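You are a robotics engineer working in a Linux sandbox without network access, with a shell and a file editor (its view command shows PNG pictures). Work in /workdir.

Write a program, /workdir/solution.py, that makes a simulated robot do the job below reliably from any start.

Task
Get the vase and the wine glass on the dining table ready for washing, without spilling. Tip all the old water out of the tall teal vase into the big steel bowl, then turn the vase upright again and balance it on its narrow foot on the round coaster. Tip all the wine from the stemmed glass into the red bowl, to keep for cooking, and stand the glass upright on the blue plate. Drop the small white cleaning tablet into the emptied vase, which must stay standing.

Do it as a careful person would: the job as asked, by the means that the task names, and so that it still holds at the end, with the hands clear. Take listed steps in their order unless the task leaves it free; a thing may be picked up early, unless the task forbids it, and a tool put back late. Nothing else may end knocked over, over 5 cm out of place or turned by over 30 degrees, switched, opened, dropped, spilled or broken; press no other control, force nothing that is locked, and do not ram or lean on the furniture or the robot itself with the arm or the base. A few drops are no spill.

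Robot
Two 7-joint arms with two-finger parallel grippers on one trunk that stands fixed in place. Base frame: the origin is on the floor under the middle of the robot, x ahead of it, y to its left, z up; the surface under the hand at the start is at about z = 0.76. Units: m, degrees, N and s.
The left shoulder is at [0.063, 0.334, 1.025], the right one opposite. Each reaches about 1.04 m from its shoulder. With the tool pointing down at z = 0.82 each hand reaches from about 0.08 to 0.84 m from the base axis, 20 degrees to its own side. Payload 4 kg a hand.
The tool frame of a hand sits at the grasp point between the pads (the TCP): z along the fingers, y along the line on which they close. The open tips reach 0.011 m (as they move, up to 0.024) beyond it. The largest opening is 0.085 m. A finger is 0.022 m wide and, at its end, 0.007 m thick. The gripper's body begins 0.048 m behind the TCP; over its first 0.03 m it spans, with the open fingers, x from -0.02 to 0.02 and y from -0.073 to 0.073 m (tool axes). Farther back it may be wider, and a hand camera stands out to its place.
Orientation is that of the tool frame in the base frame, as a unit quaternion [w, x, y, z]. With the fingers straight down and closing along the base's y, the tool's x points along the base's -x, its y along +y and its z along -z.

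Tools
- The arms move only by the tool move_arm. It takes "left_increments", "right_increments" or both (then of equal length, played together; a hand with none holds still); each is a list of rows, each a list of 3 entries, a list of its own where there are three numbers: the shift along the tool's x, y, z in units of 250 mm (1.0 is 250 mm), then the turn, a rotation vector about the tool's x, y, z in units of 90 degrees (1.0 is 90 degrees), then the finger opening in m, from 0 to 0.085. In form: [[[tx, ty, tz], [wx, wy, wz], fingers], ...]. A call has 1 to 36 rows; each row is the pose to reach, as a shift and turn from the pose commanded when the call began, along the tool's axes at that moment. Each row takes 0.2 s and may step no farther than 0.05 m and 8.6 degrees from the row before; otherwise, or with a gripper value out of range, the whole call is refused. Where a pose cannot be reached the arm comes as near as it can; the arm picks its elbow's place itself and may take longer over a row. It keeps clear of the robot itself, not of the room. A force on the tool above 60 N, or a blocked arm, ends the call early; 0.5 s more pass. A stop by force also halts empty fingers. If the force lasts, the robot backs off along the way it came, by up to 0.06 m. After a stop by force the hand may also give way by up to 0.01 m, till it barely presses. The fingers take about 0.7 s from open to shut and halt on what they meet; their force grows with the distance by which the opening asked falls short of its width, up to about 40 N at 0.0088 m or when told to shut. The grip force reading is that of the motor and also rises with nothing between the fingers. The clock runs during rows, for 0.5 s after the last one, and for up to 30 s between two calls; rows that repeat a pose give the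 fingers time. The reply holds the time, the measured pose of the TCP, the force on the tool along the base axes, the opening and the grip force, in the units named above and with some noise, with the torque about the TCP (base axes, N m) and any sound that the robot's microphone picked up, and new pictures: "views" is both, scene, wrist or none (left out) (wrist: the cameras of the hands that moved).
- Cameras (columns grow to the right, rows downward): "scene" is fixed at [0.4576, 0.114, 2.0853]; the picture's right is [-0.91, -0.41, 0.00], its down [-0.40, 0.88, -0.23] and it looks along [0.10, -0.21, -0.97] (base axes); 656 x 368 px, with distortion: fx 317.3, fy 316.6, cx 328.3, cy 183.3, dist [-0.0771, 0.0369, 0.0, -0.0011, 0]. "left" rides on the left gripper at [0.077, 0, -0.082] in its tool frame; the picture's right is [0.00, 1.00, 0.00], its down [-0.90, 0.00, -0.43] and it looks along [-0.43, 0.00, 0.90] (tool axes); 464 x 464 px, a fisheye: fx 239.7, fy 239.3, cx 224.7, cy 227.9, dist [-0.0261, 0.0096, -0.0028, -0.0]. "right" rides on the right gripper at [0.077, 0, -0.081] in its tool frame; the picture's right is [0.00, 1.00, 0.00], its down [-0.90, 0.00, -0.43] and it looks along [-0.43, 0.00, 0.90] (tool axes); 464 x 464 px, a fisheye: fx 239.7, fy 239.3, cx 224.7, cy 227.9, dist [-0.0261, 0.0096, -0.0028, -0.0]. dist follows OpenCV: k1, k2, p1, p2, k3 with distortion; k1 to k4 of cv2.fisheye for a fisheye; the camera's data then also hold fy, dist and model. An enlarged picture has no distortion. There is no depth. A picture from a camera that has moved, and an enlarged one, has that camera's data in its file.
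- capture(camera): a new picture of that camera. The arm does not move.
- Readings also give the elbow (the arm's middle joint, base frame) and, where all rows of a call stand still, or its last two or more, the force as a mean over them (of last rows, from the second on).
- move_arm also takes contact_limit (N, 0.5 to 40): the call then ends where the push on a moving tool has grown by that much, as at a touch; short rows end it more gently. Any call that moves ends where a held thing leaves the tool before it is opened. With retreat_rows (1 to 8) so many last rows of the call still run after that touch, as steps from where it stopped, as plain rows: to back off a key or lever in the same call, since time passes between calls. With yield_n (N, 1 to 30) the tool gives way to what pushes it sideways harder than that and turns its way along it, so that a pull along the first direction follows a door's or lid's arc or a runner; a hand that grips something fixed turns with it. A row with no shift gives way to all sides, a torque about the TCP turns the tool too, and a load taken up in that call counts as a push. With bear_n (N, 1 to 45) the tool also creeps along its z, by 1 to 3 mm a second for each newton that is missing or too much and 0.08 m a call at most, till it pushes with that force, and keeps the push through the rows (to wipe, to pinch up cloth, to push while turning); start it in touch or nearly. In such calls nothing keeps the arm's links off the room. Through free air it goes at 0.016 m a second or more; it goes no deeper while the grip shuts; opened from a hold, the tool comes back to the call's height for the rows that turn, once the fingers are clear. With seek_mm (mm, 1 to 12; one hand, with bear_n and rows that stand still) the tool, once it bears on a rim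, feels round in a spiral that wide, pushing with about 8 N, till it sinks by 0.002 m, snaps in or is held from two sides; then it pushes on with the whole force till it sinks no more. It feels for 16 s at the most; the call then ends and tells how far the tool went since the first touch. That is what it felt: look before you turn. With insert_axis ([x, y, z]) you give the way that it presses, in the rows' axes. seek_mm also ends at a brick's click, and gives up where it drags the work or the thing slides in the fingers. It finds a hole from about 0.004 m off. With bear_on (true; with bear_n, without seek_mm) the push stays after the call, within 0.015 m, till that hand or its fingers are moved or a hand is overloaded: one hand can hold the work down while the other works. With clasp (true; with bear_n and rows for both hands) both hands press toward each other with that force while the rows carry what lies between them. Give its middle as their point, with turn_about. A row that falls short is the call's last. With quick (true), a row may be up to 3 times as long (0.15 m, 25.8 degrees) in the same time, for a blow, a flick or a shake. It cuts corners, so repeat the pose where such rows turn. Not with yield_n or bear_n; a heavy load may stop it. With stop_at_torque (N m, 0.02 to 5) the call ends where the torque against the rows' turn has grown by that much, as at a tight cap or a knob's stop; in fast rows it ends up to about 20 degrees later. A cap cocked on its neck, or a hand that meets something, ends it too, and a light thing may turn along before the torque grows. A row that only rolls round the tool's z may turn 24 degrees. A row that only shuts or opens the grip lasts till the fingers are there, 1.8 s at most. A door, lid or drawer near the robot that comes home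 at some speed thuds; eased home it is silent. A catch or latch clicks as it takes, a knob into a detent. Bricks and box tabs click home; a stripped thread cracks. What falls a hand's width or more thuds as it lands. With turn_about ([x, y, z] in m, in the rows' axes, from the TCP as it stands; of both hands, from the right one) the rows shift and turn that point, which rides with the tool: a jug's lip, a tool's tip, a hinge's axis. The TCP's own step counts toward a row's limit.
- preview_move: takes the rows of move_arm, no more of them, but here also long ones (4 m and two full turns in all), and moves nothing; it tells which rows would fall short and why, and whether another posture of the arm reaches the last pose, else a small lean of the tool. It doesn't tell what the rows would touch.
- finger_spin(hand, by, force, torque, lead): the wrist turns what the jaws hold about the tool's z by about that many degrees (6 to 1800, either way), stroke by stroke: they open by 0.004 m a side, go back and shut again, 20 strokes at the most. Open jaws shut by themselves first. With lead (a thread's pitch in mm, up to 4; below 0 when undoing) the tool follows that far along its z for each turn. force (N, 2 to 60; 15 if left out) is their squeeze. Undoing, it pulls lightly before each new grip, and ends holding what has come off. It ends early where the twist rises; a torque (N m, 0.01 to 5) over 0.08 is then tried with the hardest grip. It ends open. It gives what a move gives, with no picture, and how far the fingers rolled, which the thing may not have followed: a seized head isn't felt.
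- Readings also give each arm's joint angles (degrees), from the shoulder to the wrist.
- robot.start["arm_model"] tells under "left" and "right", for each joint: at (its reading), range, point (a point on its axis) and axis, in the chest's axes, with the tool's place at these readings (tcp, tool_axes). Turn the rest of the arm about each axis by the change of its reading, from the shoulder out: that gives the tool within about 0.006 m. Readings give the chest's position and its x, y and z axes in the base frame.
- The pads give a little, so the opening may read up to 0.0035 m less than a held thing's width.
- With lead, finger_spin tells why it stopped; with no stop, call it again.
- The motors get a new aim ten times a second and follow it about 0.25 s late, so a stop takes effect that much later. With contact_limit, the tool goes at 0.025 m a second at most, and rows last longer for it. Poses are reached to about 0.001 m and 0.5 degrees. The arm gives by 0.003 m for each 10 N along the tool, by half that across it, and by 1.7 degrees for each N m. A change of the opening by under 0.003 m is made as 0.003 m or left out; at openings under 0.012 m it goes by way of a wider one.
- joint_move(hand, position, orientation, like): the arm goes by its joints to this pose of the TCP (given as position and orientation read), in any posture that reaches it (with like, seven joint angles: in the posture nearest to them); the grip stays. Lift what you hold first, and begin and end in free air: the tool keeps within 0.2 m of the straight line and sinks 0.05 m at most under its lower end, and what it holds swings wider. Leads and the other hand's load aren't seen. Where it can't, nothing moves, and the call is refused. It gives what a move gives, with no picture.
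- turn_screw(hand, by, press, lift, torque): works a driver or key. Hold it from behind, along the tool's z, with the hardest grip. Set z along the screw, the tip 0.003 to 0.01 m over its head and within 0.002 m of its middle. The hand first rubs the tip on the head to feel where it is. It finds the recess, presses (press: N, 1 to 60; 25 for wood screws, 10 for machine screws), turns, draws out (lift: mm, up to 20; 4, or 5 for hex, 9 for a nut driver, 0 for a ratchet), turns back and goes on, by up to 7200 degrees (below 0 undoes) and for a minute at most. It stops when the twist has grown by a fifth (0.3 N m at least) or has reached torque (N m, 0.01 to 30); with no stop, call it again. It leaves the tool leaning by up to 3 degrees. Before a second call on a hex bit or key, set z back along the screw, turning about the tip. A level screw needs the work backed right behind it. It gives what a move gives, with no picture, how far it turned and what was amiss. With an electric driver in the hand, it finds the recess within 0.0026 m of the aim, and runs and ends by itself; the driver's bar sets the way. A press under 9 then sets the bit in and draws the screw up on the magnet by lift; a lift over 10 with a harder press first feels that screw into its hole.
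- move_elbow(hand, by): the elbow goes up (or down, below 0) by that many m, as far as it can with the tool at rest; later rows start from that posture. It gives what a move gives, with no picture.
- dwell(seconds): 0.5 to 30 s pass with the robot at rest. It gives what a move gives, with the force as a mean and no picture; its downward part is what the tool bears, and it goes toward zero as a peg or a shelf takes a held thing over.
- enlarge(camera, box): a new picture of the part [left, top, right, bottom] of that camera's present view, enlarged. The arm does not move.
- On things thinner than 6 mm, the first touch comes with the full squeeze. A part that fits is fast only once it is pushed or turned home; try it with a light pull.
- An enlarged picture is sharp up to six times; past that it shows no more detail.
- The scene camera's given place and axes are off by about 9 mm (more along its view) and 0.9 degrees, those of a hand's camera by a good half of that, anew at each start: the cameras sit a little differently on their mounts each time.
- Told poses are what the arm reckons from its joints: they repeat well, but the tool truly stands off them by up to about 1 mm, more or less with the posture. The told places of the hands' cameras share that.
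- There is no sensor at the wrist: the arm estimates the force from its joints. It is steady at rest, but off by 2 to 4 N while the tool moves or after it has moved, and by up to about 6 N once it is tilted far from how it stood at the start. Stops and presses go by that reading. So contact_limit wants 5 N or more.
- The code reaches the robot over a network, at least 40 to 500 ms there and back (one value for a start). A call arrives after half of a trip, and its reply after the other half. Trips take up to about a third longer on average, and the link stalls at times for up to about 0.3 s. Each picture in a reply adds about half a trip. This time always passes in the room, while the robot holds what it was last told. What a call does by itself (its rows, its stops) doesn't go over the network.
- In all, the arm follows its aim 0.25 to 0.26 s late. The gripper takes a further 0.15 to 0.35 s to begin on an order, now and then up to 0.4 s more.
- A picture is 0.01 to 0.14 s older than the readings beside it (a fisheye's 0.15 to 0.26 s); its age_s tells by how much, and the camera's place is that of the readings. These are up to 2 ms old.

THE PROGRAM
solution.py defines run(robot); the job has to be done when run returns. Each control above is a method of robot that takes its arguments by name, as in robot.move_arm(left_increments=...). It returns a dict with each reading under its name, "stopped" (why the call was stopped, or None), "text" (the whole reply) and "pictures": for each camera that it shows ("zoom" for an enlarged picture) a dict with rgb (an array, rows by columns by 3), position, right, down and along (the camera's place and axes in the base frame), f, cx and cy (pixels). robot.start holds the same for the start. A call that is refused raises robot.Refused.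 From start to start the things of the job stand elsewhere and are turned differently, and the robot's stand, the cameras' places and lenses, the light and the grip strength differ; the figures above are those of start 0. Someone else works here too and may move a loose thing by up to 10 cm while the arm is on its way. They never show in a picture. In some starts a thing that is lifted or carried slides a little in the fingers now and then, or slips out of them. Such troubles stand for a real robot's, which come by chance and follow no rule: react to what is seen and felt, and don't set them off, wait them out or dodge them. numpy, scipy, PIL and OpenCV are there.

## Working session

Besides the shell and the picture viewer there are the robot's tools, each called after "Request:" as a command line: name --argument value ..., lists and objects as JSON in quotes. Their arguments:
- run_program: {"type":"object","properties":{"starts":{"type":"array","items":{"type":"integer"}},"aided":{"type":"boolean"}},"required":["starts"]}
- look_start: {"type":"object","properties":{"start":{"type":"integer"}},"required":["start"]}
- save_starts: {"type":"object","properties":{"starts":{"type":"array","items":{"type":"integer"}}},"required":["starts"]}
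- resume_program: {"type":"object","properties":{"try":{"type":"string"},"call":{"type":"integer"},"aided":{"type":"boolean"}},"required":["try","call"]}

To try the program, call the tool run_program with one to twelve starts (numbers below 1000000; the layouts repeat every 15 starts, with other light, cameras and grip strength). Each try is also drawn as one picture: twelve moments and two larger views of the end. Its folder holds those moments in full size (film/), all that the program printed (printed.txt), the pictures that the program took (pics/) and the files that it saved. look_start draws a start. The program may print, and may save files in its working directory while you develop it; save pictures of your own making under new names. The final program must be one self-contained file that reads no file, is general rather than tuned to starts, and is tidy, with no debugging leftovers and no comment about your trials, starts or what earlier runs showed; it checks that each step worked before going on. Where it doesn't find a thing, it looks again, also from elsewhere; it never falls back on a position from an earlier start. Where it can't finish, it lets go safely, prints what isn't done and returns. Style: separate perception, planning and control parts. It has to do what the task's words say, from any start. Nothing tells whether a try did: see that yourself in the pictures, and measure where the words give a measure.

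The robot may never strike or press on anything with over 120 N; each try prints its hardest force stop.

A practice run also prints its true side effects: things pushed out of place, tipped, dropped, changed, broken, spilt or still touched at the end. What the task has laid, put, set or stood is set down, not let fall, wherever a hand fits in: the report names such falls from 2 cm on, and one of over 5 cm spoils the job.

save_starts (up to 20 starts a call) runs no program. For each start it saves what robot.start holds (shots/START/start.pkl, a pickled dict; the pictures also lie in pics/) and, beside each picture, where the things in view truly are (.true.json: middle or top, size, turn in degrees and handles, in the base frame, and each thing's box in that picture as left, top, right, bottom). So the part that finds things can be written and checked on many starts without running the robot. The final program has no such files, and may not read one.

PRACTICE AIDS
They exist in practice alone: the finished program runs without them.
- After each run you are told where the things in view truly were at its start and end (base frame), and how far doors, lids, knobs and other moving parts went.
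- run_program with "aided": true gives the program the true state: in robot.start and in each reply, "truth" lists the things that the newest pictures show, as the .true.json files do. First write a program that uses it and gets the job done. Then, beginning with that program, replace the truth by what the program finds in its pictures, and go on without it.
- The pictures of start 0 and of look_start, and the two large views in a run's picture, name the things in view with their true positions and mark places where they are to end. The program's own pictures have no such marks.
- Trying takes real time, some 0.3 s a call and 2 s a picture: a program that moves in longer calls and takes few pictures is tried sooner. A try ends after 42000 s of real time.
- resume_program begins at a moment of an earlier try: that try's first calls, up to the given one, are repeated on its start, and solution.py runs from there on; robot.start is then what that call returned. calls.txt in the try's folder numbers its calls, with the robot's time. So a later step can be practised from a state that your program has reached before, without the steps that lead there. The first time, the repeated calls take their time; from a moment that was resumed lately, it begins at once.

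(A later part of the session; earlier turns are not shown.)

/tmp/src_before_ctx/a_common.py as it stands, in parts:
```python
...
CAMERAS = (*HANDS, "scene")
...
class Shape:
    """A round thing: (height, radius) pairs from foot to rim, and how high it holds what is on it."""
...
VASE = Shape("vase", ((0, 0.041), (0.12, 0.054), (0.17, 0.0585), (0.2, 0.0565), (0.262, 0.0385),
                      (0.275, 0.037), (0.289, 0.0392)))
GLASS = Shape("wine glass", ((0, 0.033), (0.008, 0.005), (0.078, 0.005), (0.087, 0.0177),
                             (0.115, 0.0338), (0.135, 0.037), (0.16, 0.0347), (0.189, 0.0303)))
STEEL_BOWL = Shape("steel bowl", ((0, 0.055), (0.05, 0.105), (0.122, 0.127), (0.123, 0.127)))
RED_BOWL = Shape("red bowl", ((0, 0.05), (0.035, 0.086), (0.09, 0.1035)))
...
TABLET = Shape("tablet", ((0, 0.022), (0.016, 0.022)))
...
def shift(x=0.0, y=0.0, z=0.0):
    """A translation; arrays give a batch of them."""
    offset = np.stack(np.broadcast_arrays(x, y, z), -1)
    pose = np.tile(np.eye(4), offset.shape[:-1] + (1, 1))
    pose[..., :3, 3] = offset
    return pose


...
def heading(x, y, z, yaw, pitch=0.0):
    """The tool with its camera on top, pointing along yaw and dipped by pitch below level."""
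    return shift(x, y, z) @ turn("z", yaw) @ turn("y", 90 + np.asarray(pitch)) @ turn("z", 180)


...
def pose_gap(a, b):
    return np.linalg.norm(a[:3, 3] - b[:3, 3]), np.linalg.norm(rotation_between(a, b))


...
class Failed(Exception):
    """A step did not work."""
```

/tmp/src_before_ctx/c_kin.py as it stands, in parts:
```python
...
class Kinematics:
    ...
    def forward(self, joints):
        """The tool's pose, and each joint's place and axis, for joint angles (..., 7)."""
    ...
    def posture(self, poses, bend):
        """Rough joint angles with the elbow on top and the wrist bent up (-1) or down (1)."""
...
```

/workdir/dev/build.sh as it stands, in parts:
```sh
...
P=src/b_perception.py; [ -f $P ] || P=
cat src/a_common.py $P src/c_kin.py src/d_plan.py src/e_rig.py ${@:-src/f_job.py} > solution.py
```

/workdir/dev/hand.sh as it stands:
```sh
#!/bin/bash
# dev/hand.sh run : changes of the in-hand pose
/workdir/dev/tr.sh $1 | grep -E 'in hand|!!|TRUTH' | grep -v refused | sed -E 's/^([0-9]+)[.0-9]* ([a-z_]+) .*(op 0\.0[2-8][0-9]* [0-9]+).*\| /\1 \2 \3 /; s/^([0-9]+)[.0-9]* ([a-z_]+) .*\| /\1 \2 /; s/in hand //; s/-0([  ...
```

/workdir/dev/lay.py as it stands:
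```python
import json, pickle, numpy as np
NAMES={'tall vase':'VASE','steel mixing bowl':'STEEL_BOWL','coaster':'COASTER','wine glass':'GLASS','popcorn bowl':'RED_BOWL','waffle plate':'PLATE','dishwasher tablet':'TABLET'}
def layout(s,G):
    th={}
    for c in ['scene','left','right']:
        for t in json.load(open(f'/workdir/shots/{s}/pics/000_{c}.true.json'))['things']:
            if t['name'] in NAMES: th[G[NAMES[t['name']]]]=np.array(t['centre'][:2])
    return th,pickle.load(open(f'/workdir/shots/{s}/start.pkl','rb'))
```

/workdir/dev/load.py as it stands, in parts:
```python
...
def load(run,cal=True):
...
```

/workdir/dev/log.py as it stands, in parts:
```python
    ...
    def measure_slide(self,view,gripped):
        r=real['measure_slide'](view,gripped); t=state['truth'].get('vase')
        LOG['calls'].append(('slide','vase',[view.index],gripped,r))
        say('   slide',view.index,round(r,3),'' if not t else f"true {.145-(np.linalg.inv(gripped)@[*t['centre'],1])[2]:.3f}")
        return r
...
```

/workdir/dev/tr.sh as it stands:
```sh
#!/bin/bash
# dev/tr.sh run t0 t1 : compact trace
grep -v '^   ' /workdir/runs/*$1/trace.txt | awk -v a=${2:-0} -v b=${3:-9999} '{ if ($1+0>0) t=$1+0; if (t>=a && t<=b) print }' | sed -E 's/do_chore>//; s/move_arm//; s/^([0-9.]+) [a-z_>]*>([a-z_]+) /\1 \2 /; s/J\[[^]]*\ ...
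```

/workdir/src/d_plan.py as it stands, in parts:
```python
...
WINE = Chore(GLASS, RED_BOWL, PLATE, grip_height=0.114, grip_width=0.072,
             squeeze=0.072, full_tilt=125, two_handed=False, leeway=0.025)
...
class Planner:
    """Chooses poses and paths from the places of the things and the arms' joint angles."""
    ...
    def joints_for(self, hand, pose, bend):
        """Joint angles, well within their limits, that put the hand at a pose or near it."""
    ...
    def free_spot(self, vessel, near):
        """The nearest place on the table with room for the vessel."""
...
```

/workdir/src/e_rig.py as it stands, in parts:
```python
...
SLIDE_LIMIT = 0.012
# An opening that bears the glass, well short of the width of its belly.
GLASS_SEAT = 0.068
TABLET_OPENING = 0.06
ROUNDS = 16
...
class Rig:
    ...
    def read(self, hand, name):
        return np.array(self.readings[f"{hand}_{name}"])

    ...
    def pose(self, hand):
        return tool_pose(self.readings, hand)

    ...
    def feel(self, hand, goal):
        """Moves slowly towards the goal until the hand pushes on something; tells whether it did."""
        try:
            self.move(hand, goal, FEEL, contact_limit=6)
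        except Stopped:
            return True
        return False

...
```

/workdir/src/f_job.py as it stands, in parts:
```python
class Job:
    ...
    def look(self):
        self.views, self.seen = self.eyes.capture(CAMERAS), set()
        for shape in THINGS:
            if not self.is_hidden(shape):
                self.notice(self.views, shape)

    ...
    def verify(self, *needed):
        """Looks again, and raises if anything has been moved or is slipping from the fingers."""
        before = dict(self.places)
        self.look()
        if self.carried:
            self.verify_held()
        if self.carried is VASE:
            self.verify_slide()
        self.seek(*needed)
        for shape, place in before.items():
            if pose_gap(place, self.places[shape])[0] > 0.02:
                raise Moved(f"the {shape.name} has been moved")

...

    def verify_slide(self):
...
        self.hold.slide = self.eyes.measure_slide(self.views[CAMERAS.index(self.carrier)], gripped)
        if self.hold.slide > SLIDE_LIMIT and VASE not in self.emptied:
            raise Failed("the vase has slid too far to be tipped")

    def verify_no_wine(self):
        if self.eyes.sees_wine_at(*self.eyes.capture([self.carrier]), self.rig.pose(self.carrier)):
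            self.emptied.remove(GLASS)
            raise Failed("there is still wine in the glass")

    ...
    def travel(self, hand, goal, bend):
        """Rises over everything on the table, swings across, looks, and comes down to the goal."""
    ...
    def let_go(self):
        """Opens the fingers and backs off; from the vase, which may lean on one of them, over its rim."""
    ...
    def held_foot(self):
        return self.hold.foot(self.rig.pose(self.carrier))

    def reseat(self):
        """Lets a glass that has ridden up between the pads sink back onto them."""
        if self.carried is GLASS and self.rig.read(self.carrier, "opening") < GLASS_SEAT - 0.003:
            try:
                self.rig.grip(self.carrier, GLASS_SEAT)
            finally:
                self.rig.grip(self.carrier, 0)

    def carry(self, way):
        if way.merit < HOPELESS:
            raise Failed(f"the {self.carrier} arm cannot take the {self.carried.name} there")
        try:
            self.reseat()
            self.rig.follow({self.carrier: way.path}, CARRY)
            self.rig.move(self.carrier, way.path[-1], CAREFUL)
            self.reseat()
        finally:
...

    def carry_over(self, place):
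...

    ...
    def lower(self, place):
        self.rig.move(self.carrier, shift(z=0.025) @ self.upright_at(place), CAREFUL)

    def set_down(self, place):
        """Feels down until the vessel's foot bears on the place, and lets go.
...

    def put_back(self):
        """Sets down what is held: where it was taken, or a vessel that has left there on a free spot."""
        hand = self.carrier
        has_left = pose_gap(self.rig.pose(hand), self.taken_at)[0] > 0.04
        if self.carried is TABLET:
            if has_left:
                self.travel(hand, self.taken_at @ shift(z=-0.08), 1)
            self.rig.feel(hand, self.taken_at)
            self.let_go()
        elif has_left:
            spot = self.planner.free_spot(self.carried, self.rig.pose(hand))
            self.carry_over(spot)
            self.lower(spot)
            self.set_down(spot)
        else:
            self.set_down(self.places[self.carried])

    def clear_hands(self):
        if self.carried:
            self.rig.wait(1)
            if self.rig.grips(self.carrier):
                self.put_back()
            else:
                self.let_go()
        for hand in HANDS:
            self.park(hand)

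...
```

```bash
cd /workdir && grep -E '^(354.1|360.0|363.2)' runs/030_start28/trace.txt | cut -c1-200;  grep -E '^(333.8|353.1|354.8|358.7)' runs/029_start19/trace.txt | cut -c1-200; grep -n -E ' (360\.0|354\.1)' runs/030_start28/calls.txt | cut -c1-400; python3 - <<'E'
exec(open('/workdir/dev/load.py').read())
th,st=layout(13,globals()); P=Planner(st,{},None); A=P.arms['left']; print(A.low,A.high)
for z in (1.0,1.1,1.15,1.18):
    T=heading(.637,.27,z,40,90); j=P.joints_for('left',T,1); print(z,A.posture(T,1),j,A.forward(j)[0][:3,3])
E
```

```text
354.1 do_tablet>pick_tablet>close_in>travel joint_move left [0.846 0.629 1.422] J[-15  32   3  53  71  10 -81] op 0.0605 0.2 F[ 2.1 -1.4  7.6]
360.0 do_tablet>pick_tablet>close_in>travel joint_move left [0.646 0.269 1.056] J[  6  51  -1  25   1 112 -44] op 0.0605 0.0 F[ 0.  -0.5 -0.3]
363.2 do_tablet>pick_tablet>close_in>travel>reach move_arm left [0.637 0.27  0.866] J[  5  46  -1  71   1  63 -44] op 0.0605 0.1 F[-0.8 -2.3  1.7]
333.8 do_tablet>pick_tablet>close_in>travel joint_move left [0.588 0.222 1.181] J[ 11  36  -2  32   1 112  27] op 0.0601 0.0 F[ 1.8  2.5 -2.3]
353.1 do_tablet>pick_tablet>close_in>travel>reach move_arm left [0.582 0.222 1.181] J[ 11  35  -2  32   1 112  27] op 0.0601 0.1 F[ 1.   1.5 -2.7]
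354.8 do_tablet>pick_tablet>close_in>travel joint_move left [0.623 0.159 1.058] J[ 16  51  -1  25   1 112  21] op 0.0601 0.0 F[-1.1  1.7 -1.2]
358.7 do_tablet>pick_tablet>close_in>travel>reach move_arm left [0.612 0.165 0.866] J[15 45 -2 72  2 62 20] op 0.0601 0.2 F[-0.3 -0.7 -1.4]
189:189 354.1 s joint_move
190:190 360.0 s joint_move
[-175. -126. -175.    2. -175. -117. -175.] [175. 126. 175. 145. 175. 117. 175.]
1.0 [  5.936  39.586   0.     57.54   -0.007  82.873 -45.917] [  5.807  39.619   0.005  57.576  -0.01   82.805 -45.784] [0.637 0.27  1.   ]
1.1 [  5.936  40.346   0.     37.797  -0.008 101.856 -45.92 ] [  5.806  40.353   0.002  37.882  -0.009 101.764 -45.788] [0.637 0.27  1.1  ]
1.15 [  5.936  44.984   0.     19.044  -0.008 115.972 -45.922] [  5.936  44.984   0.     25.     -0.008 112.    -45.922] [0.639 0.268 1.121]
1.18 [  5.936  51.266   0.      0.     -0.009 128.734 -45.924] [  5.936  51.266   0.     25.     -0.009 112.    -45.924] [0.646 0.268 1.056]
```

Request:
run_program --starts '[26,29,28,19,31,32,33,34]' --aided true

```text
start 26: the program ran to its end; ended at 414 s after 227 calls; force stops 0; side effects: none; picture: runs/031_start26/film.png
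truly, at the start (base frame, m): tall vase middle [0.451, 0.038, 0.905], turned 125.0 degrees; steel mixing bowl middle [0.797, -0.027, 0.822], turned 86.0 degrees; coaster middle [0.672, -0.252, 0.763], turned 100.0 degrees; wine glass middle [0.467, -0.264, 0.855], turned 168.0 degrees; popcorn bowl middle [0.725, -0.495, 0.806], turned 94.0 degrees; waffle plate middle [0.432, -0.516, 0.773], turned -104.0 degrees; dishwasher tablet middle [0.817, 0.236, 0.768], turned 177.0 degrees
truly, at the end (base frame, m): tall vase middle [0.671, -0.252, 0.912], turned 91.0 degrees; steel mixing bowl middle [0.797, -0.027, 0.822], turned 86.0 degrees; coaster middle [0.672, -0.252, 0.763], turned 100.0 degrees; wine glass middle [0.43, -0.513, 0.86], turned 122.0 degrees; popcorn bowl middle [0.725, -0.495, 0.806], turned 94.0 degrees; waffle plate middle [0.432, -0.516, 0.773], turned -104.0 degrees
TRUTH MOVED vase [0.664, -0.248, 0.914] -> [0.671, -0.252, 0.912] tilt 0 at 163.2
tablet seen to land True 0.45
The job is done.

start 29: the program ran to its end; ended at 390 s after 209 calls; force stops 0; side effects: none; picture: runs/031_start29/film.png
truly, at the start (base frame, m): tall vase middle [0.635, 0.2, 0.905], turned -34.0 degrees; steel mixing bowl middle [0.747, -0.106, 0.822], turned 91.0 degrees; coaster middle [0.487, -0.113, 0.763], turned 58.0 degrees; wine glass middle [0.494, -0.243, 0.855], turned -105.0 degrees; popcorn bowl middle [0.707, -0.515, 0.806], turned 89.0 degrees; waffle plate middle [0.432, -0.446, 0.773], turned 32.0 degrees; dishwasher tablet middle [0.416, 0.122, 0.768], turned 124.0 degrees
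truly, at the end (base frame, m): tall vase middle [0.486, -0.112, 0.912], turned -149.0 degrees; steel mixing bowl middle [0.747, -0.106, 0.822], turned 91.0 degrees; coaster middle [0.487, -0.113, 0.763], turned 58.0 degrees; wine glass middle [0.431, -0.442, 0.86], turned -135.0 degrees; popcorn bowl middle [0.707, -0.515, 0.806], turned 89.0 degrees; waffle plate middle [0.432, -0.446, 0.773], turned 32.0 degrees
tablet seen to land True 0.74
The job is done.

start 28: the program ran to its end; ended at 369 s after 209 calls; force stops 0; side effects: none; picture: runs/031_start28/film.png
truly, at the start (base frame, m): tall vase middle [0.459, 0.176, 0.905], turned -175.0 degrees; steel mixing bowl middle [0.761, 0.036, 0.822], turned 79.0 degrees; coaster middle [0.456, -0.07, 0.763], turned -120.0 degrees; wine glass middle [0.489, -0.236, 0.855], turned -122.0 degrees; popcorn bowl middle [0.803, -0.314, 0.806], turned -175.0 degrees; waffle plate middle [0.547, -0.451, 0.773], turned -172.0 degrees; dishwasher tablet middle [0.636, 0.269, 0.768], turned 40.0 degrees
truly, at the end (base frame, m): tall vase middle [0.454, -0.075, 0.912], turned 58.0 degrees; steel mixing bowl middle [0.761, 0.036, 0.822], turned 79.0 degrees; coaster middle [0.456, -0.071, 0.763], turned -120.0 degrees; wine glass middle [0.546, -0.447, 0.86], turned -140.0 degrees; popcorn bowl middle [0.803, -0.314, 0.806], turned -175.0 degrees; waffle plate middle [0.547, -0.451, 0.773], turned -172.0 degrees; dishwasher tablet middle [0.459, -0.072, 0.783], turned -8.0 degrees
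TRUTH MOVED vase [0.445, -0.077, 0.915] -> [0.453, -0.078, 0.913] tilt 1 at 154.8
tablet seen to land True 0.87
The job is done.

start 19: the program ran to its end; ended at 400 s after 209 calls; force stops 0; side effects: none; picture: runs/031_start19/film.png
truly, at the start (base frame, m): tall vase middle [0.522, 0.041, 0.905], turned -135.0 degrees; steel mixing bowl middle [0.781, -0.153, 0.822], turned 89.0 degrees; coaster middle [0.526, -0.12, 0.763], turned 73.0 degrees; wine glass middle [0.547, -0.284, 0.855], turned 169.0 degrees; popcorn bowl middle [0.726, -0.508, 0.806], turned -102.0 degrees; waffle plate middle [0.45, -0.507, 0.773], turned 13.0 degrees; dishwasher tablet middle [0.582, 0.225, 0.768], turned 140.0 degrees
truly, at the end (base frame, m): tall vase middle [0.524, -0.119, 0.912], turned 127.0 degrees; steel mixing bowl middle [0.781, -0.153, 0.822], turned 89.0 degrees; coaster middle [0.526, -0.12, 0.763], turned 73.0 degrees; wine glass middle [0.451, -0.505, 0.86], turned 140.0 degrees; popcorn bowl middle [0.726, -0.508, 0.806], turned -102.0 degrees; waffle plate middle [0.45, -0.507, 0.773], turned 13.0 degrees; dishwasher tablet middle [0.538, -0.119, 0.783], turned 168.0 degrees
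tablet seen to land True 0.72
The job is done.

start 31: the program ran to its end; ended at 449 s after 251 calls; force stops 0; side effects: none; picture: runs/031_start31/film.png
truly, at the start (base frame, m): tall vase middle [0.671, 0.239, 0.905], turned 179.0 degrees; steel mixing bowl middle [0.638, -0.078, 0.822], turned 0.0 degrees; coaster middle [0.412, 0.03, 0.763], turned 124.0 degrees; wine glass middle [0.577, -0.305, 0.855], turned -52.0 degrees; popcorn bowl middle [0.81, -0.378, 0.806], turned -99.0 degrees; waffle plate middle [0.558, -0.485, 0.773], turned 179.0 degrees; dishwasher tablet middle [0.431, 0.183, 0.768], turned 25.0 degrees
truly, at the end (base frame, m): tall vase middle [0.415, 0.029, 0.912], turned 125.0 degrees; steel mixing bowl middle [0.638, -0.078, 0.822], turned 0.0 degrees; coaster middle [0.411, 0.03, 0.763], turned 124.0 degrees; wine glass middle [0.555, -0.482, 0.86], turned -57.0 degrees; popcorn bowl middle [0.81, -0.378, 0.806], turned -99.0 degrees; waffle plate middle [0.558, -0.485, 0.773], turned 179.0 degrees
A step did not work: the vase has slid too far to be tipped
A step did not work: the tablet has been moved
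tablet seen to land True 0.66
The job is done.

start 32: the program ran to its end; ended at 562 s after 298 calls; force stops 0; side effects: none; picture: runs/031_start32/film.png
truly, at the start (base frame, m): tall vase middle [0.511, 0.016, 0.905], turned -171.0 degrees; steel mixing bowl middle [0.728, -0.167, 0.822], turned 87.0 degrees; coaster middle [0.322, -0.136, 0.763], turned -170.0 degrees; wine glass middle [0.399, -0.348, 0.855], turned 64.0 degrees; popcorn bowl middle [0.71, -0.566, 0.806], turned 5.0 degrees; waffle plate middle [0.388, -0.516, 0.773], turned -3.0 degrees; dishwasher tablet middle [0.671, 0.058, 0.768], turned -128.0 degrees
truly, at the end (base frame, m): tall vase middle [0.323, -0.136, 0.912], turned -65.0 degrees; steel mixing bowl middle [0.728, -0.167, 0.822], turned 87.0 degrees; coaster middle [0.322, -0.136, 0.763], turned -170.0 degrees; wine glass middle [0.385, -0.515, 0.86], turned 35.0 degrees; popcorn bowl middle [0.71, -0.566, 0.806], turned 5.0 degrees; waffle plate middle [0.388, -0.516, 0.773], turned -3.0 degrees; dishwasher tablet middle [0.321, -0.136, 0.783], turned -103.0 degrees
A step did not work: the vase has slid too far to be tipped
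A step did not work: the vase has slid too far to be tipped
tablet seen to land True 0.7
The job is done.

start 33: the program ran to its end; ended at 374 s after 210 calls; force stops 0; side effects: none; picture: runs/031_start33/film.png
truly, at the start (base frame, m): tall vase middle [0.686, 0.228, 0.905], turned 20.0 degrees; steel mixing bowl middle [0.682, -0.003, 0.822], turned -88.0 degrees; coaster middle [0.444, 0.025, 0.763], turned 107.0 degrees; wine glass middle [0.718, -0.203, 0.855], turned -19.0 degrees; popcorn bowl middle [0.809, -0.381, 0.806], turned 19.0 degrees; waffle plate middle [0.512, -0.451, 0.773], turned -59.0 degrees; dishwasher tablet middle [0.708, 0.335, 0.768], turned -179.0 degrees
truly, at the end (base frame, m): tall vase middle [0.443, 0.021, 0.912], turned -25.0 degrees; steel mixing bowl middle [0.682, -0.003, 0.822], turned -88.0 degrees; coaster middle [0.444, 0.026, 0.763], turned 107.0 degrees; wine glass middle [0.511, -0.448, 0.86], turned -14.0 degrees; popcorn bowl middle [0.809, -0.381, 0.806], turned 19.0 degrees; waffle plate middle [0.512, -0.451, 0.773], turned -59.0 degrees
tablet seen to land True 0.79
The job is done.

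start 34: the program ran to its end; ended at 436 s after 207 calls; force stops 0; side effects: none; picture: runs/031_start34/film.png
truly, at the start (base frame, m): tall vase middle [0.522, 0.041, 0.905], turned -135.0 degrees; steel mixing bowl middle [0.781, -0.153, 0.822], turned 89.0 degrees; coaster middle [0.526, -0.12, 0.763], turned 73.0 degrees; wine glass middle [0.547, -0.284, 0.855], turned 169.0 degrees; popcorn bowl middle [0.726, -0.508, 0.806], turned -102.0 degrees; waffle plate middle [0.45, -0.507, 0.773], turned 13.0 degrees; dishwasher tablet middle [0.582, 0.225, 0.768], turned 140.0 degrees
truly, at the end (base frame, m): tall vase middle [0.529, -0.118, 0.912], turned -166.0 degrees; steel mixing bowl middle [0.781, -0.153, 0.822], turned 89.0 degrees; coaster middle [0.526, -0.12, 0.763], turned 73.0 degrees; wine glass middle [0.451, -0.506, 0.86], turned 148.0 degrees; popcorn bowl middle [0.726, -0.508, 0.806], turned -102.0 degrees; waffle plate middle [0.45, -0.507, 0.773], turned 13.0 degrees; dishwasher tablet middle [0.547, -0.11, 0.783], turned 114.0 degrees
tablet seen to land True 0.97
The job is done.
```

```bash
cd /workdir; cp -r src /tmp/src_031; for r in 31 32 29; do echo == $r; dev/hand.sh 031_start$r | grep -v '!!' | cut -c1-100 | head -75; done; grep -h ' slide' runs/031_start3[12]/trace.txt | awk '{printf "%s/%s ",$3,$5}'
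```

```text
== 31
57 take op 0.0777 28 tilt 0 [-129 1 -3.]
59 take op 0.0777 27 tilt 0 [-151 1 -3.]
64 set_down op 0.0777 27 tilt 0 [-151 1 -3.]
107 take op 0.0772 27 tilt 0 [-129 2 -2.]
109 take op 0.0768 27 tilt 1 [-130 1 -1.]
120 carry op 0.0768 27 tilt 1 [-130 1 0.]
122 carry op 0.0768 27 tilt 0 [-129 1 -1.]
141 reach tilt 0 [-130 1 -1.]
143 tip_out_with_help tilt 0 [-130 1 0.]
147 lay_fingers_on tilt 0 [-129 1 0.]
149 lay_fingers_on tilt 1 [-129 1 -1.]
150 lay_fingers_on tilt 1 [-129 1 0.]
154 tip_out op 0.0768 27 tilt 49 [-130 -2 -5.]
160 tip_out op 0.0768 28 tilt 84 [-130 -1 -4.]
168 drain tilt 120 [-130 -1 -3.]
178 tip_out op 0.0763 27 tilt 2 [-130 1 -5.]
181 tip_out_with_help tilt 2 [-129 1 -6.]
184 reach tilt 2 [-129 2 -6.]
192 travel tilt 2 [-129 1 -6.]
199 carry op 0.0763 27 tilt 2 [-130 1 -6.]
201 carry op 0.0763 27 tilt 2 [-129 1 -6.]
206 lower op 0.0763 28 tilt 2 [-129 1 -5.]
208 lower op 0.0763 28 tilt 2 [-130 2 -6.]
212 set_down op 0.0763 27 tilt 2 [-129 1 -6.]
258 take op 0.0739 27 tilt 0 [-19 0 -3.]
260 take op 0.0739 27 tilt 0 [-19 0 -2.]
268 carry op 0.0752 27 tilt 0 [-20 0 -3.]
269 carry op 0.0752 27 tilt 0 [-21 0 -3.]
275 tip_out op 0.0752 27 tilt 50 [-20 0 -3.]
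281 tip_out op 0.0752 27 tilt 88 [-21 0 -3.]
286 tip_out op 0.0713 27 tilt 125 [-14 -1 -2.]
289 drain tilt 124 [-15 -1 -2.]
292 drain tilt 124 [-14 -1 -2.]
299 tip_out op 0.0713 27 tilt 1 [-15 0 -2.]
313 lower op 0.0713 26 tilt 1 [-15 0 -2.]
319 set_down op 0.0713 27 tilt 0 [-15 0 -2.]
399 take op 0.0253 23 tilt 0 [2 0 20.]
401 take op 0.0253 23 tilt 0 [2 1 20.]
403 pick_tablet op 0.0253 23 tilt 0 [2 0 20.]
407 reach op 0.0249 22 tilt 2 [1 1 23.]
418 travel op 0.0249 22 tilt 3 [2 0 22.]
420 reach op 0.0249 23 tilt 3 [2 -1 22.]
423 close_in op 0.0249 22 tilt 3 [1 -1 22.]
427 close_in op 0.0249 23 tilt 3 [2 -1 23.]
== 32
58 take op 0.0775 33 tilt 0 [-129 0 -2.]
61 take op 0.0775 33 tilt 1 [-147 1 -2.]
64 clear_hands tilt 1 [-147 1 -3.]
67 set_down op 0.0775 33 tilt 0 [-147 0 -2.]
133 take op 0.0772 32 tilt 0 [-129 0 -2.]
135 take op 0.0772 32 tilt 0 [-149 0 -4.]
141 set_down op 0.0772 33 tilt 0 [-148 0 -4.]
206 take op 0.0765 32 tilt 0 [-129 -1 -2.]
208 take op 0.0765 32 tilt 0 [-130 0 -2.]
216 carry op 0.0765 32 tilt 0 [-129 0 -1.]
222 carry op 0.0765 32 tilt 0 [-130 1 -2.]
223 carry op 0.0765 33 tilt 0 [-129 1 -2.]
234 travel tilt 0 [-130 1 -2.]
255 lay_fingers_on tilt 0 [-130 0 -1.]
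257 lay_fingers_on tilt 0 [-130 0 -2.]
260 tip_out op 0.0768 32 tilt 50 [-134 0 -3.]
267 tip_out op 0.0768 32 tilt 85 [-133 0 -3.]
272 tip_out op 0.0768 32 tilt 120 [-133 -1 -3.]
285 tip_out op 0.0768 32 tilt 2 [-133 -4 -4.]
291 reach tilt 2 [-133 -4 -2.]
309 carry op 0.0768 32 tilt 2 [-133 -5 -2.]
313 lower op 0.0768 32 tilt 2 [-134 -4 -2.]
317 lower op 0.0768 32 tilt 2 [-133 -4 -2.]
321 set_down op 0.0768 32 tilt 2 [-133 -4 -2.]
368 take op 0.0697 32 tilt 0 [-19 0 -2.]
370 take op 0.0697 33 tilt 0 [-19 0 -1.]
377 carry op 0.0673 23 tilt 2 [-14 1 1.]
385 tip_out op 0.0673 32 tilt 48 [-14 2 0.]
391 tip_out op 0.0673 31 tilt 86 [-13 1 0.]
396 tip_out op 0.0673 32 tilt 124 [-13 2 0.]
410 tip_out op 0.0666 31 tilt 2 [-15 1 1.]
416 carry op 0.0636 32 tilt 2 [-10 0 1.]
421 reseat op 0.0731 19 tilt 2 [-24 1 -2.]
427 lower op 0.0731 31 tilt 2 [-24 0 -2.]
432 set_down op 0.0731 31 tilt 1 [-24 1 -3.]
434 set_down op 0.0731 31 tilt 0 [-24 0 -3.]
435 set_down op 0.0728 30 tilt 0 [-24 0 -3.]
505 take op 0.0347 20 tilt 0 [1 0 23.]
507 take op 0.0347 19 tilt 0 [1 0 22.]
519 travel op 0.0347 20 tilt 5 [1 0 23.]
520 reach op 0.0347 20 tilt 5 [0 1 23.]
524 close_in op 0.0347 19 tilt 5 [1 1 23.]
== 29
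60 take op 0.0787 42 tilt 0 [-129 0 -1.]
62 take op 0.0787 42 tilt 0 [-128 0 -1.]
69 carry op 0.0787 41 tilt 0 [-129 0 -1.]
81 travel tilt 0 [-129 0 0.]
83 travel tilt 0 [-129 0 -1.]
89 travel tilt 0 [-129 0 0.]
102 lay_fingers_on tilt 0 [-129 0 -1.]
103 lay_fingers_on tilt 0 [-129 0 0.]
107 tip_out op 0.0787 41 tilt 50 [-129 0 -1.]
114 tip_out op 0.0787 42 tilt 85 [-129 -1 -2.]
119 tip_out op 0.0787 42 tilt 121 [-130 0 -3.]
122 drain tilt 121 [-129 0 -3.]
132 tip_out op 0.0787 41 tilt 1 [-129 0 -1.]
134 tip_out_with_help tilt 1 [-129 0 -2.]
138 reach tilt 1 [-129 0 -1.]
148 travel tilt 1 [-129 0 -2.]
157 carry op 0.0787 41 tilt 0 [-128 0 -2.]
162 carry op 0.0787 42 tilt 0 [-129 -1 -1.]
163 carry op 0.0787 42 tilt 0 [-129 0 -1.]
168 lower op 0.0787 41 tilt 0 [-130 -1 -1.]
172 lower op 0.0787 42 tilt 0 [-129 -1 -2.]
176 set_down op 0.0787 41 tilt 0 [-129 0 -2.]
231 take op 0.0736 41 tilt 0 [-19 0 -1.]
233 take op 0.0736 42 tilt 0 [-19 0 0.]
241 carry op 0.0736 41 tilt 0 [-19 0 -1.]
248 tip_out op 0.0707 41 tilt 50 [-16 0 -1.]
254 tip_out op 0.0707 41 tilt 87 [-15 0 0.]
259 tip_out op 0.0707 41 tilt 125 [-16 0 0.]
273 tip_out op 0.0707 40 tilt 0 [-16 1 0.]
279 carry op 0.0707 41 tilt 0 [-16 0 -1.]
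280 carry op 0.0707 40 tilt 0 [-16 1 -1.]
285 lower op 0.0704 40 tilt 0 [-16 1 0.]
292 set_down op 0.0653 39 tilt 0 [-11 0 1.]
346 take op 0.025 24 tilt 0 [0 -1 18.]
348 take op 0.025 23 tilt 1 [1 0 18.]
350 pick_tablet op 0.025 24 tilt 1 [0 0 22.]
354 reach op 0.025 23 tilt 8 [1 0 22.]
359 travel op 0.025 23 tilt 13 [0 0 24.]
368 close_in op 0.025 23 tilt 13 [0 -1 24.]
0.022/0.022 0.0/0.001 0.0/-0.000 0.0/0.001 -0.001/0.001 0.001/0.001 0.0/-0.000 0.001/0.000 0.0/0.001 0.016/0.017 0.019/0.020 0.0/0.001 -0.001/0.000 0.0/0.001 -0.001/0.001 0.005/0.005 0.003/0.004 0.002/0.003 0.003/0.004 
```

```bash
cd /workdir && dev/tr.sh 031_start32 364 440 | cut -c1-160; grep -h -B1 reseat runs/0{2[4-9],3}*/trace.txt | grep -v '^ ' | sed -E 's/J\[[^]]*\]//; s/F\[[^]]*\]//; s/do_chore>//; s/  */ /g' | cut -c1-170
```

```text
366.1 close_in right [ 0.4 -0.346 0.874] op 0.0853 0.1 F[2.2 0.1 0.4]
368.0 take right [ 0.4 -0.346 0.874] op 0.0697 32.3 F[1.6 0.1 0.6] load -0.20 twist -0.35 | tilt 0 in hand [-19 -0 -2.]
370.0 take right [ 0.4 -0.346 0.894] op 0.0697 33.1 F[ 3 0.3 -1.3] load 1.70 twist -0.23 | tilt 0 in hand [-19 -0 -1.]
377.9 carry right [ 0.685 -0.52 0.993] op 0.0673 23.9 F[ 3.1 -0.3 -1.7] load 0.50 twist -0.04 | tilt 2 in hand [-14 1 1.]
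379.5 carry right [ 0.684 -0.521 0.994] op 0.0673 33.1 F[ 2.9 -0.3 -0.8] load -0.50 twist -0.16 | tilt 2 in hand [-14 1 1.]
385.0 tip_out right [ 0.661 -0.48 0.949] op 0.0673 32.2 F[ 1.8 -2.1 0.4] load -1.30 twist -0.14 | tilt 48 in hand [-14 2 -0.]
391.6 tip_out right [ 0.66 -0.481 0.961] op 0.0673 31.8 F[2.4 0.1 0.5] load -1.30 twist -0.23 | tilt 86 in hand [-13 1 0.]
396.8 tip_out right [ 0.676 -0.509 0.954] op 0.0673 32.5 F[ 2.1 -0.5 -0.8] load -0.00 twist -0.18 | tilt 124 in hand [-13 2 0.]
399.5 drain dwell load 0.10 twist -0.19 | tilt 124 in hand [-13 2 0.]
402.3 drain dwell load -0.00 twist -0.19 | tilt 124 in hand [-13 2 0.]
410.1 tip_out right [ 0.684 -0.521 0.995] op 0.0666 31.4 F[ 1.8 -0.3 -0.7] load 0.30 twist -0.20 | tilt 2 in hand [-15 1 1.]
416.9 carry right [ 0.387 -0.513 0.979] op 0.0636 32.3 F[ 1.9 -1.1 0.4] load -1.20 twist -0.24 | tilt 2 in hand [-10 0 1.]
418.5 carry right [ 0.388 -0.513 0.979] op 0.0636 32.2 F[ 0.7 -0.8 1 ] load -1.90 twist -0.15 | tilt 2 in hand [-10 0 1.]
421.0 reseat right [ 0.388 -0.513 0.979] op 0.0731 19.0 F[1.4 0 1.6] load -2.50 twist -0.25 | tilt 2 in hand [-24 1 -2.]
422.4 reseat right [ 0.388 -0.513 0.979] op 0.0731 31.6 F[ 1.2 -0.2 1.7] load -2.70 twist -0.25 | tilt 2 in hand [-24 1 -2.]
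427.2 lower right [ 0.388 -0.513 0.904] op 0.0731 31.7 F[4.8 0.2 0.4] load -1.20 twist -0.24 | tilt 2 in hand [-24 0 -2.]
 !! stopped in row 15 (right hand): the force on the tool changed by as much as was asked
432.4 set_down right [ 0.387 -0.513 0.885] op 0.0731 31.2 F[ 3.1 -1.4 0.6] load -1.80 twist -0.17 | tilt 1 in hand [-24 1 -3.]
 !! stopped in row 5 (right hand): the force on the tool changed by as much as was asked
434.2 set_down right [ 0.388 -0.513 0.884] op 0.0731 31.0 F[ 2.6 -0.9 1.6] load -3.70 twist -0.15 | tilt 0 in hand [-24 0 -3.]
 !! stopped in row 5 (right hand): the force on the tool changed by as much as was asked
435.9 set_down right [ 0.387 -0.513 0.884] op 0.0728 30.4 F[ 3.2 -0.3 1.9] load -4.00 twist -0.16 | tilt 0 in hand [-24 0 -3.]
437.7 let_go right [ 0.387 -0.513 0.884] op 0.0853 0.1 F[ 2.9 -0.2 1.8]
277.8 carry_over>carry>reseat move_arm right [ 0.682 -0.467 0.994] op 0.0721 2.2 twist -0.14 | tilt 2 in hand [-22. 0. -4.]
279.5 carry_over>carry>reseat move_arm right [ 0.682 -0.467 0.994] op 0.0721 40.8 twist -0.16 | tilt 2 in hand [-22. -0. -4.]
--
248.1 empty>carry move_arm right [ 0.682 -0.47 0.995] op 0.0669 40.0 load -0.20 twist 0.08 | tilt 0 in hand [-13. 1. 0.]
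249.7 empty>carry>reseat move_arm right [ 0.682 -0.47 0.994] op 0.0733 0.1 load -1.30 twist 0.09 | tilt 5 in hand [-130. 33. -9.]
252.0 empty>carry>reseat move_arm right [ 0.682 -0.47 0.994] op 0.0 34.4 load -1.30 twist 0.09 | tilt 1 in hand [-131. 37. -18.]
--
418.5 stand>carry_over>carry move_arm right [ 0.388 -0.513 0.979] op 0.0636 32.2 load -1.90 twist -0.15 | tilt 2 in hand [-10. 0. 1.]
421.0 stand>carry_over>carry>reseat move_arm right [ 0.388 -0.513 0.979] op 0.0731 19.0 load -2.50 twist -0.25 | tilt 2 in hand [-24. 1. -2.]
422.4 stand>carry_over>carry>reseat move_arm right [ 0.388 -0.513 0.979] op 0.0731 31.6 load -2.70 twist -0.25 | tilt 2 in hand [-24. 1. -2.]
```

```bash
cd /workdir && python3 - <<'E'
p='src/f_job.py'; s=open(p).read()
def rep(a,b):
    global s
    assert s.count(a)==1,a
    s=s.replace(a,b)
rep(s[s.index('    def reseat(self):'):s.index('    def carry(self, way):')],'''    def gauge_slide(self):
        """Notes how far the vessel has slid: the vase by the last look, the glass by its taper."""
        if self.carried is VASE:
            gripped = self.held_foot() @ shift(z=self.hold.slide)
            self.hold.slide = self.eyes.measure_slide(self.views[CAMERAS.index(self.carrier)], gripped)
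        else:
            self.hold.slide = max(-0.04, (self.rig.read(self.carrier, "opening") - WINE.grip_width) / GLASS_TAPER)

''')
s=s.replace("            self.reseat()\n","")
rep(s[s.index('    def verify_slide(self):'):s.index('    def verify_no_wine(self):')],'''    def verify_seated(self):
        self.gauge_slide()
        if abs(self.hold.slide) > SLIDE_LIMIT and self.carried not in self.emptied:
            raise Failed(f"the {self.carried.name} has slid too far to be tipped")

''')
rep('''        if self.carried is VASE:
            self.verify_slide()
''','''        if self.carried in (VASE, GLASS):
            self.verify_seated()
''')
rep(s[s.index('    def put_back(self):'):s.index('    def clear_hands(self):')],'''    def put_back(self):
        """Sets down what is held: where it was taken, or a vessel that has left there on a free spot."""
        hand = self.carrier
        has_left = pose_gap(self.rig.pose(hand), self.taken_at)[0] > 0.04
        if self.carried is TABLET:
            if has_left:
                self.travel(hand, self.taken_at @ shift(z=-0.08), 1)
            self.rig.feel(hand, self.taken_at)
            self.let_go()
            return
        self.look()
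        self.gauge_slide()
        spot = self.places[self.carried]
        if has_left:
            spot = self.planner.free_spot(self.carried, self.rig.pose(hand))
            self.carry_over(spot)
            self.lower(spot)
        self.set_down(spot)

''')
open(p,'w').write(s)
p='src/e_rig.py'; s=open(p).read()
rep("# An opening that bears the glass, well short of the width of its belly.\nGLASS_SEAT = 0.068\n","")
open(p,'w').write(s)
p='src/a_common.py'; s=open(p).read()
rep("STEEL_BOWL = Shape(","# How much the glass widens with height under its belly.\nGLASS_TAPER = 0.85\nSTEEL_BOWL = Shape(")
open(p,'w').write(s)
E
grep -n reseat src/*; dev/mk.sh 0 2 0;  dev/build.sh src/f_job.py dev/log.py dev/notruth.py; sed -n '/def held_foot/,/def upright_at/p' src/f_job.py
```

```text
0 t 391 calls 104 pics 107 cpu 9 vase tilt 120 h 0.11/0.09/0.08 off 0.052 wine tilt 125 h 0.11/0.09/0.07 off 0.021 {} []
1 t 360 calls 99 pics 107 cpu 9 vase tilt 120 h 0.10/0.09/0.08 off 0.052 wine tilt 125 h 0.11/0.09/0.07 off 0.021 {} []
    def held_foot(self):
        return self.hold.foot(self.rig.pose(self.carrier))

    def gauge_slide(self):
        """Notes how far the vessel has slid: the vase by the last look, the glass by its taper."""
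        if self.carried is VASE:
            gripped = self.held_foot() @ shift(z=self.hold.slide)
            self.hold.slide = self.eyes.measure_slide(self.views[CAMERAS.index(self.carrier)], gripped)
        else:
            self.hold.slide = max(-0.04, (self.rig.read(self.carrier, "opening") - WINE.grip_width) / GLASS_TAPER)

    def carry(self, way):
        if way.merit < HOPELESS:
            raise Failed(f"the {self.carrier} arm cannot take the {self.carried.name} there")
        try:
            self.rig.follow({self.carrier: way.path}, CARRY)
            self.rig.move(self.carrier, way.path[-1], CAREFUL)
        finally:
            self.places[self.carried] = shift(*self.held_foot()[:3, 3])

    def carry_over(self, place):
        self.carry(self.planner.carry_over(self.hold, self.rig.joints(self.carrier), place))

    def lay_fingers_on(self, helper, pose):
        """Closes in on the vessel's side until the holding hand feels the push."""
        twists = []
        for gap in (0.006, 0.001, -0.001, -0.003, -0.005, -0.008):
            self.rig.move(helper, pose @ shift(-gap), CAREFUL)
            self.rig.wait(0.5)
            twists.append(self.rig.twist(self.carrier))
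            if abs(twists[-1] - twists[0]) > 0.12:
                return
        raise Failed("the supporting fingers did not meet the vase")

    def drain(self):
        """Waits until the load on the hands has stopped falling."""
        loads = []
        while len(loads) < 2 or loads[-2] - loads[-1] > 0.25:
            self.rig.wait(2)
            loads.append(self.rig.load())
        self.verify_held()

    def tip_out(self, pour):
        """Tips the vessel slowly while it runs, lets it drip off, and turns it upright again."""
        try:
            self.rig.follow(pour.paths(0, DRY_TILT), CARRY)
            self.verify()
            self.rig.follow(pour.paths(DRY_TILT, pour.tilts[-1]), CAREFUL)
            self.drain()
            self.emptied.add(self.carried)
        finally:
            self.rig.follow(pour.paths(pour.tilt_at(self.carrier, self.rig.pose(self.carrier)), 0), CARRY)

    def tip_out_with_help(self, pour):
        helper = other(self.carrier)
        on_vase = pour.start(helper)
        beside, back = on_vase @ shift(-0.025), on_vase @ HELPER_BACK
        self.rig.grip(helper, 0)
        self.travel(helper, back, -1)
        try:
            self.rig.move(helper, beside, CARRY)
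            self.verify()
            self.lay_fingers_on(helper, on_vase)
            self.tip_out(pour)
        finally:
            self.rig.follow({helper: [self.rig.pose(helper), beside, back]}, CARRY)

    def empty(self, chore):
        self.verify(chore.bowl)
        carry, pour = self.planner.pour(self.hold, self.rig.joints(self.carrier))
        self.carry(carry)
        self.verify(chore.bowl)
        try:
            (self.tip_out_with_help if chore.two_handed else self.tip_out)(pour)
        finally:
            self.park(other(self.carrier))
        if self.carried is GLASS:
            self.verify_no_wine()

    def upright_at(self, place):
```

```bash
cd /workdir && cat dev/build.sh && wc -l src/*.py && ls
```

```text
#!/bin/bash
# usage: dev/build.sh [job file]   (default: the real job)
cd /workdir
P=src/b_perception.py; [ -f $P ] || P=
cat src/a_common.py $P src/c_kin.py src/d_plan.py src/e_rig.py ${@:-src/f_job.py} > solution.py
  133 src/a_common.py
  393 src/b_perception.py
  107 src/c_kin.py
  394 src/d_plan.py
  134 src/e_rig.py
  413 src/f_job.py
 1574 total
dev
pics
runs
shots
solution.py
src
src_v1
start0
```

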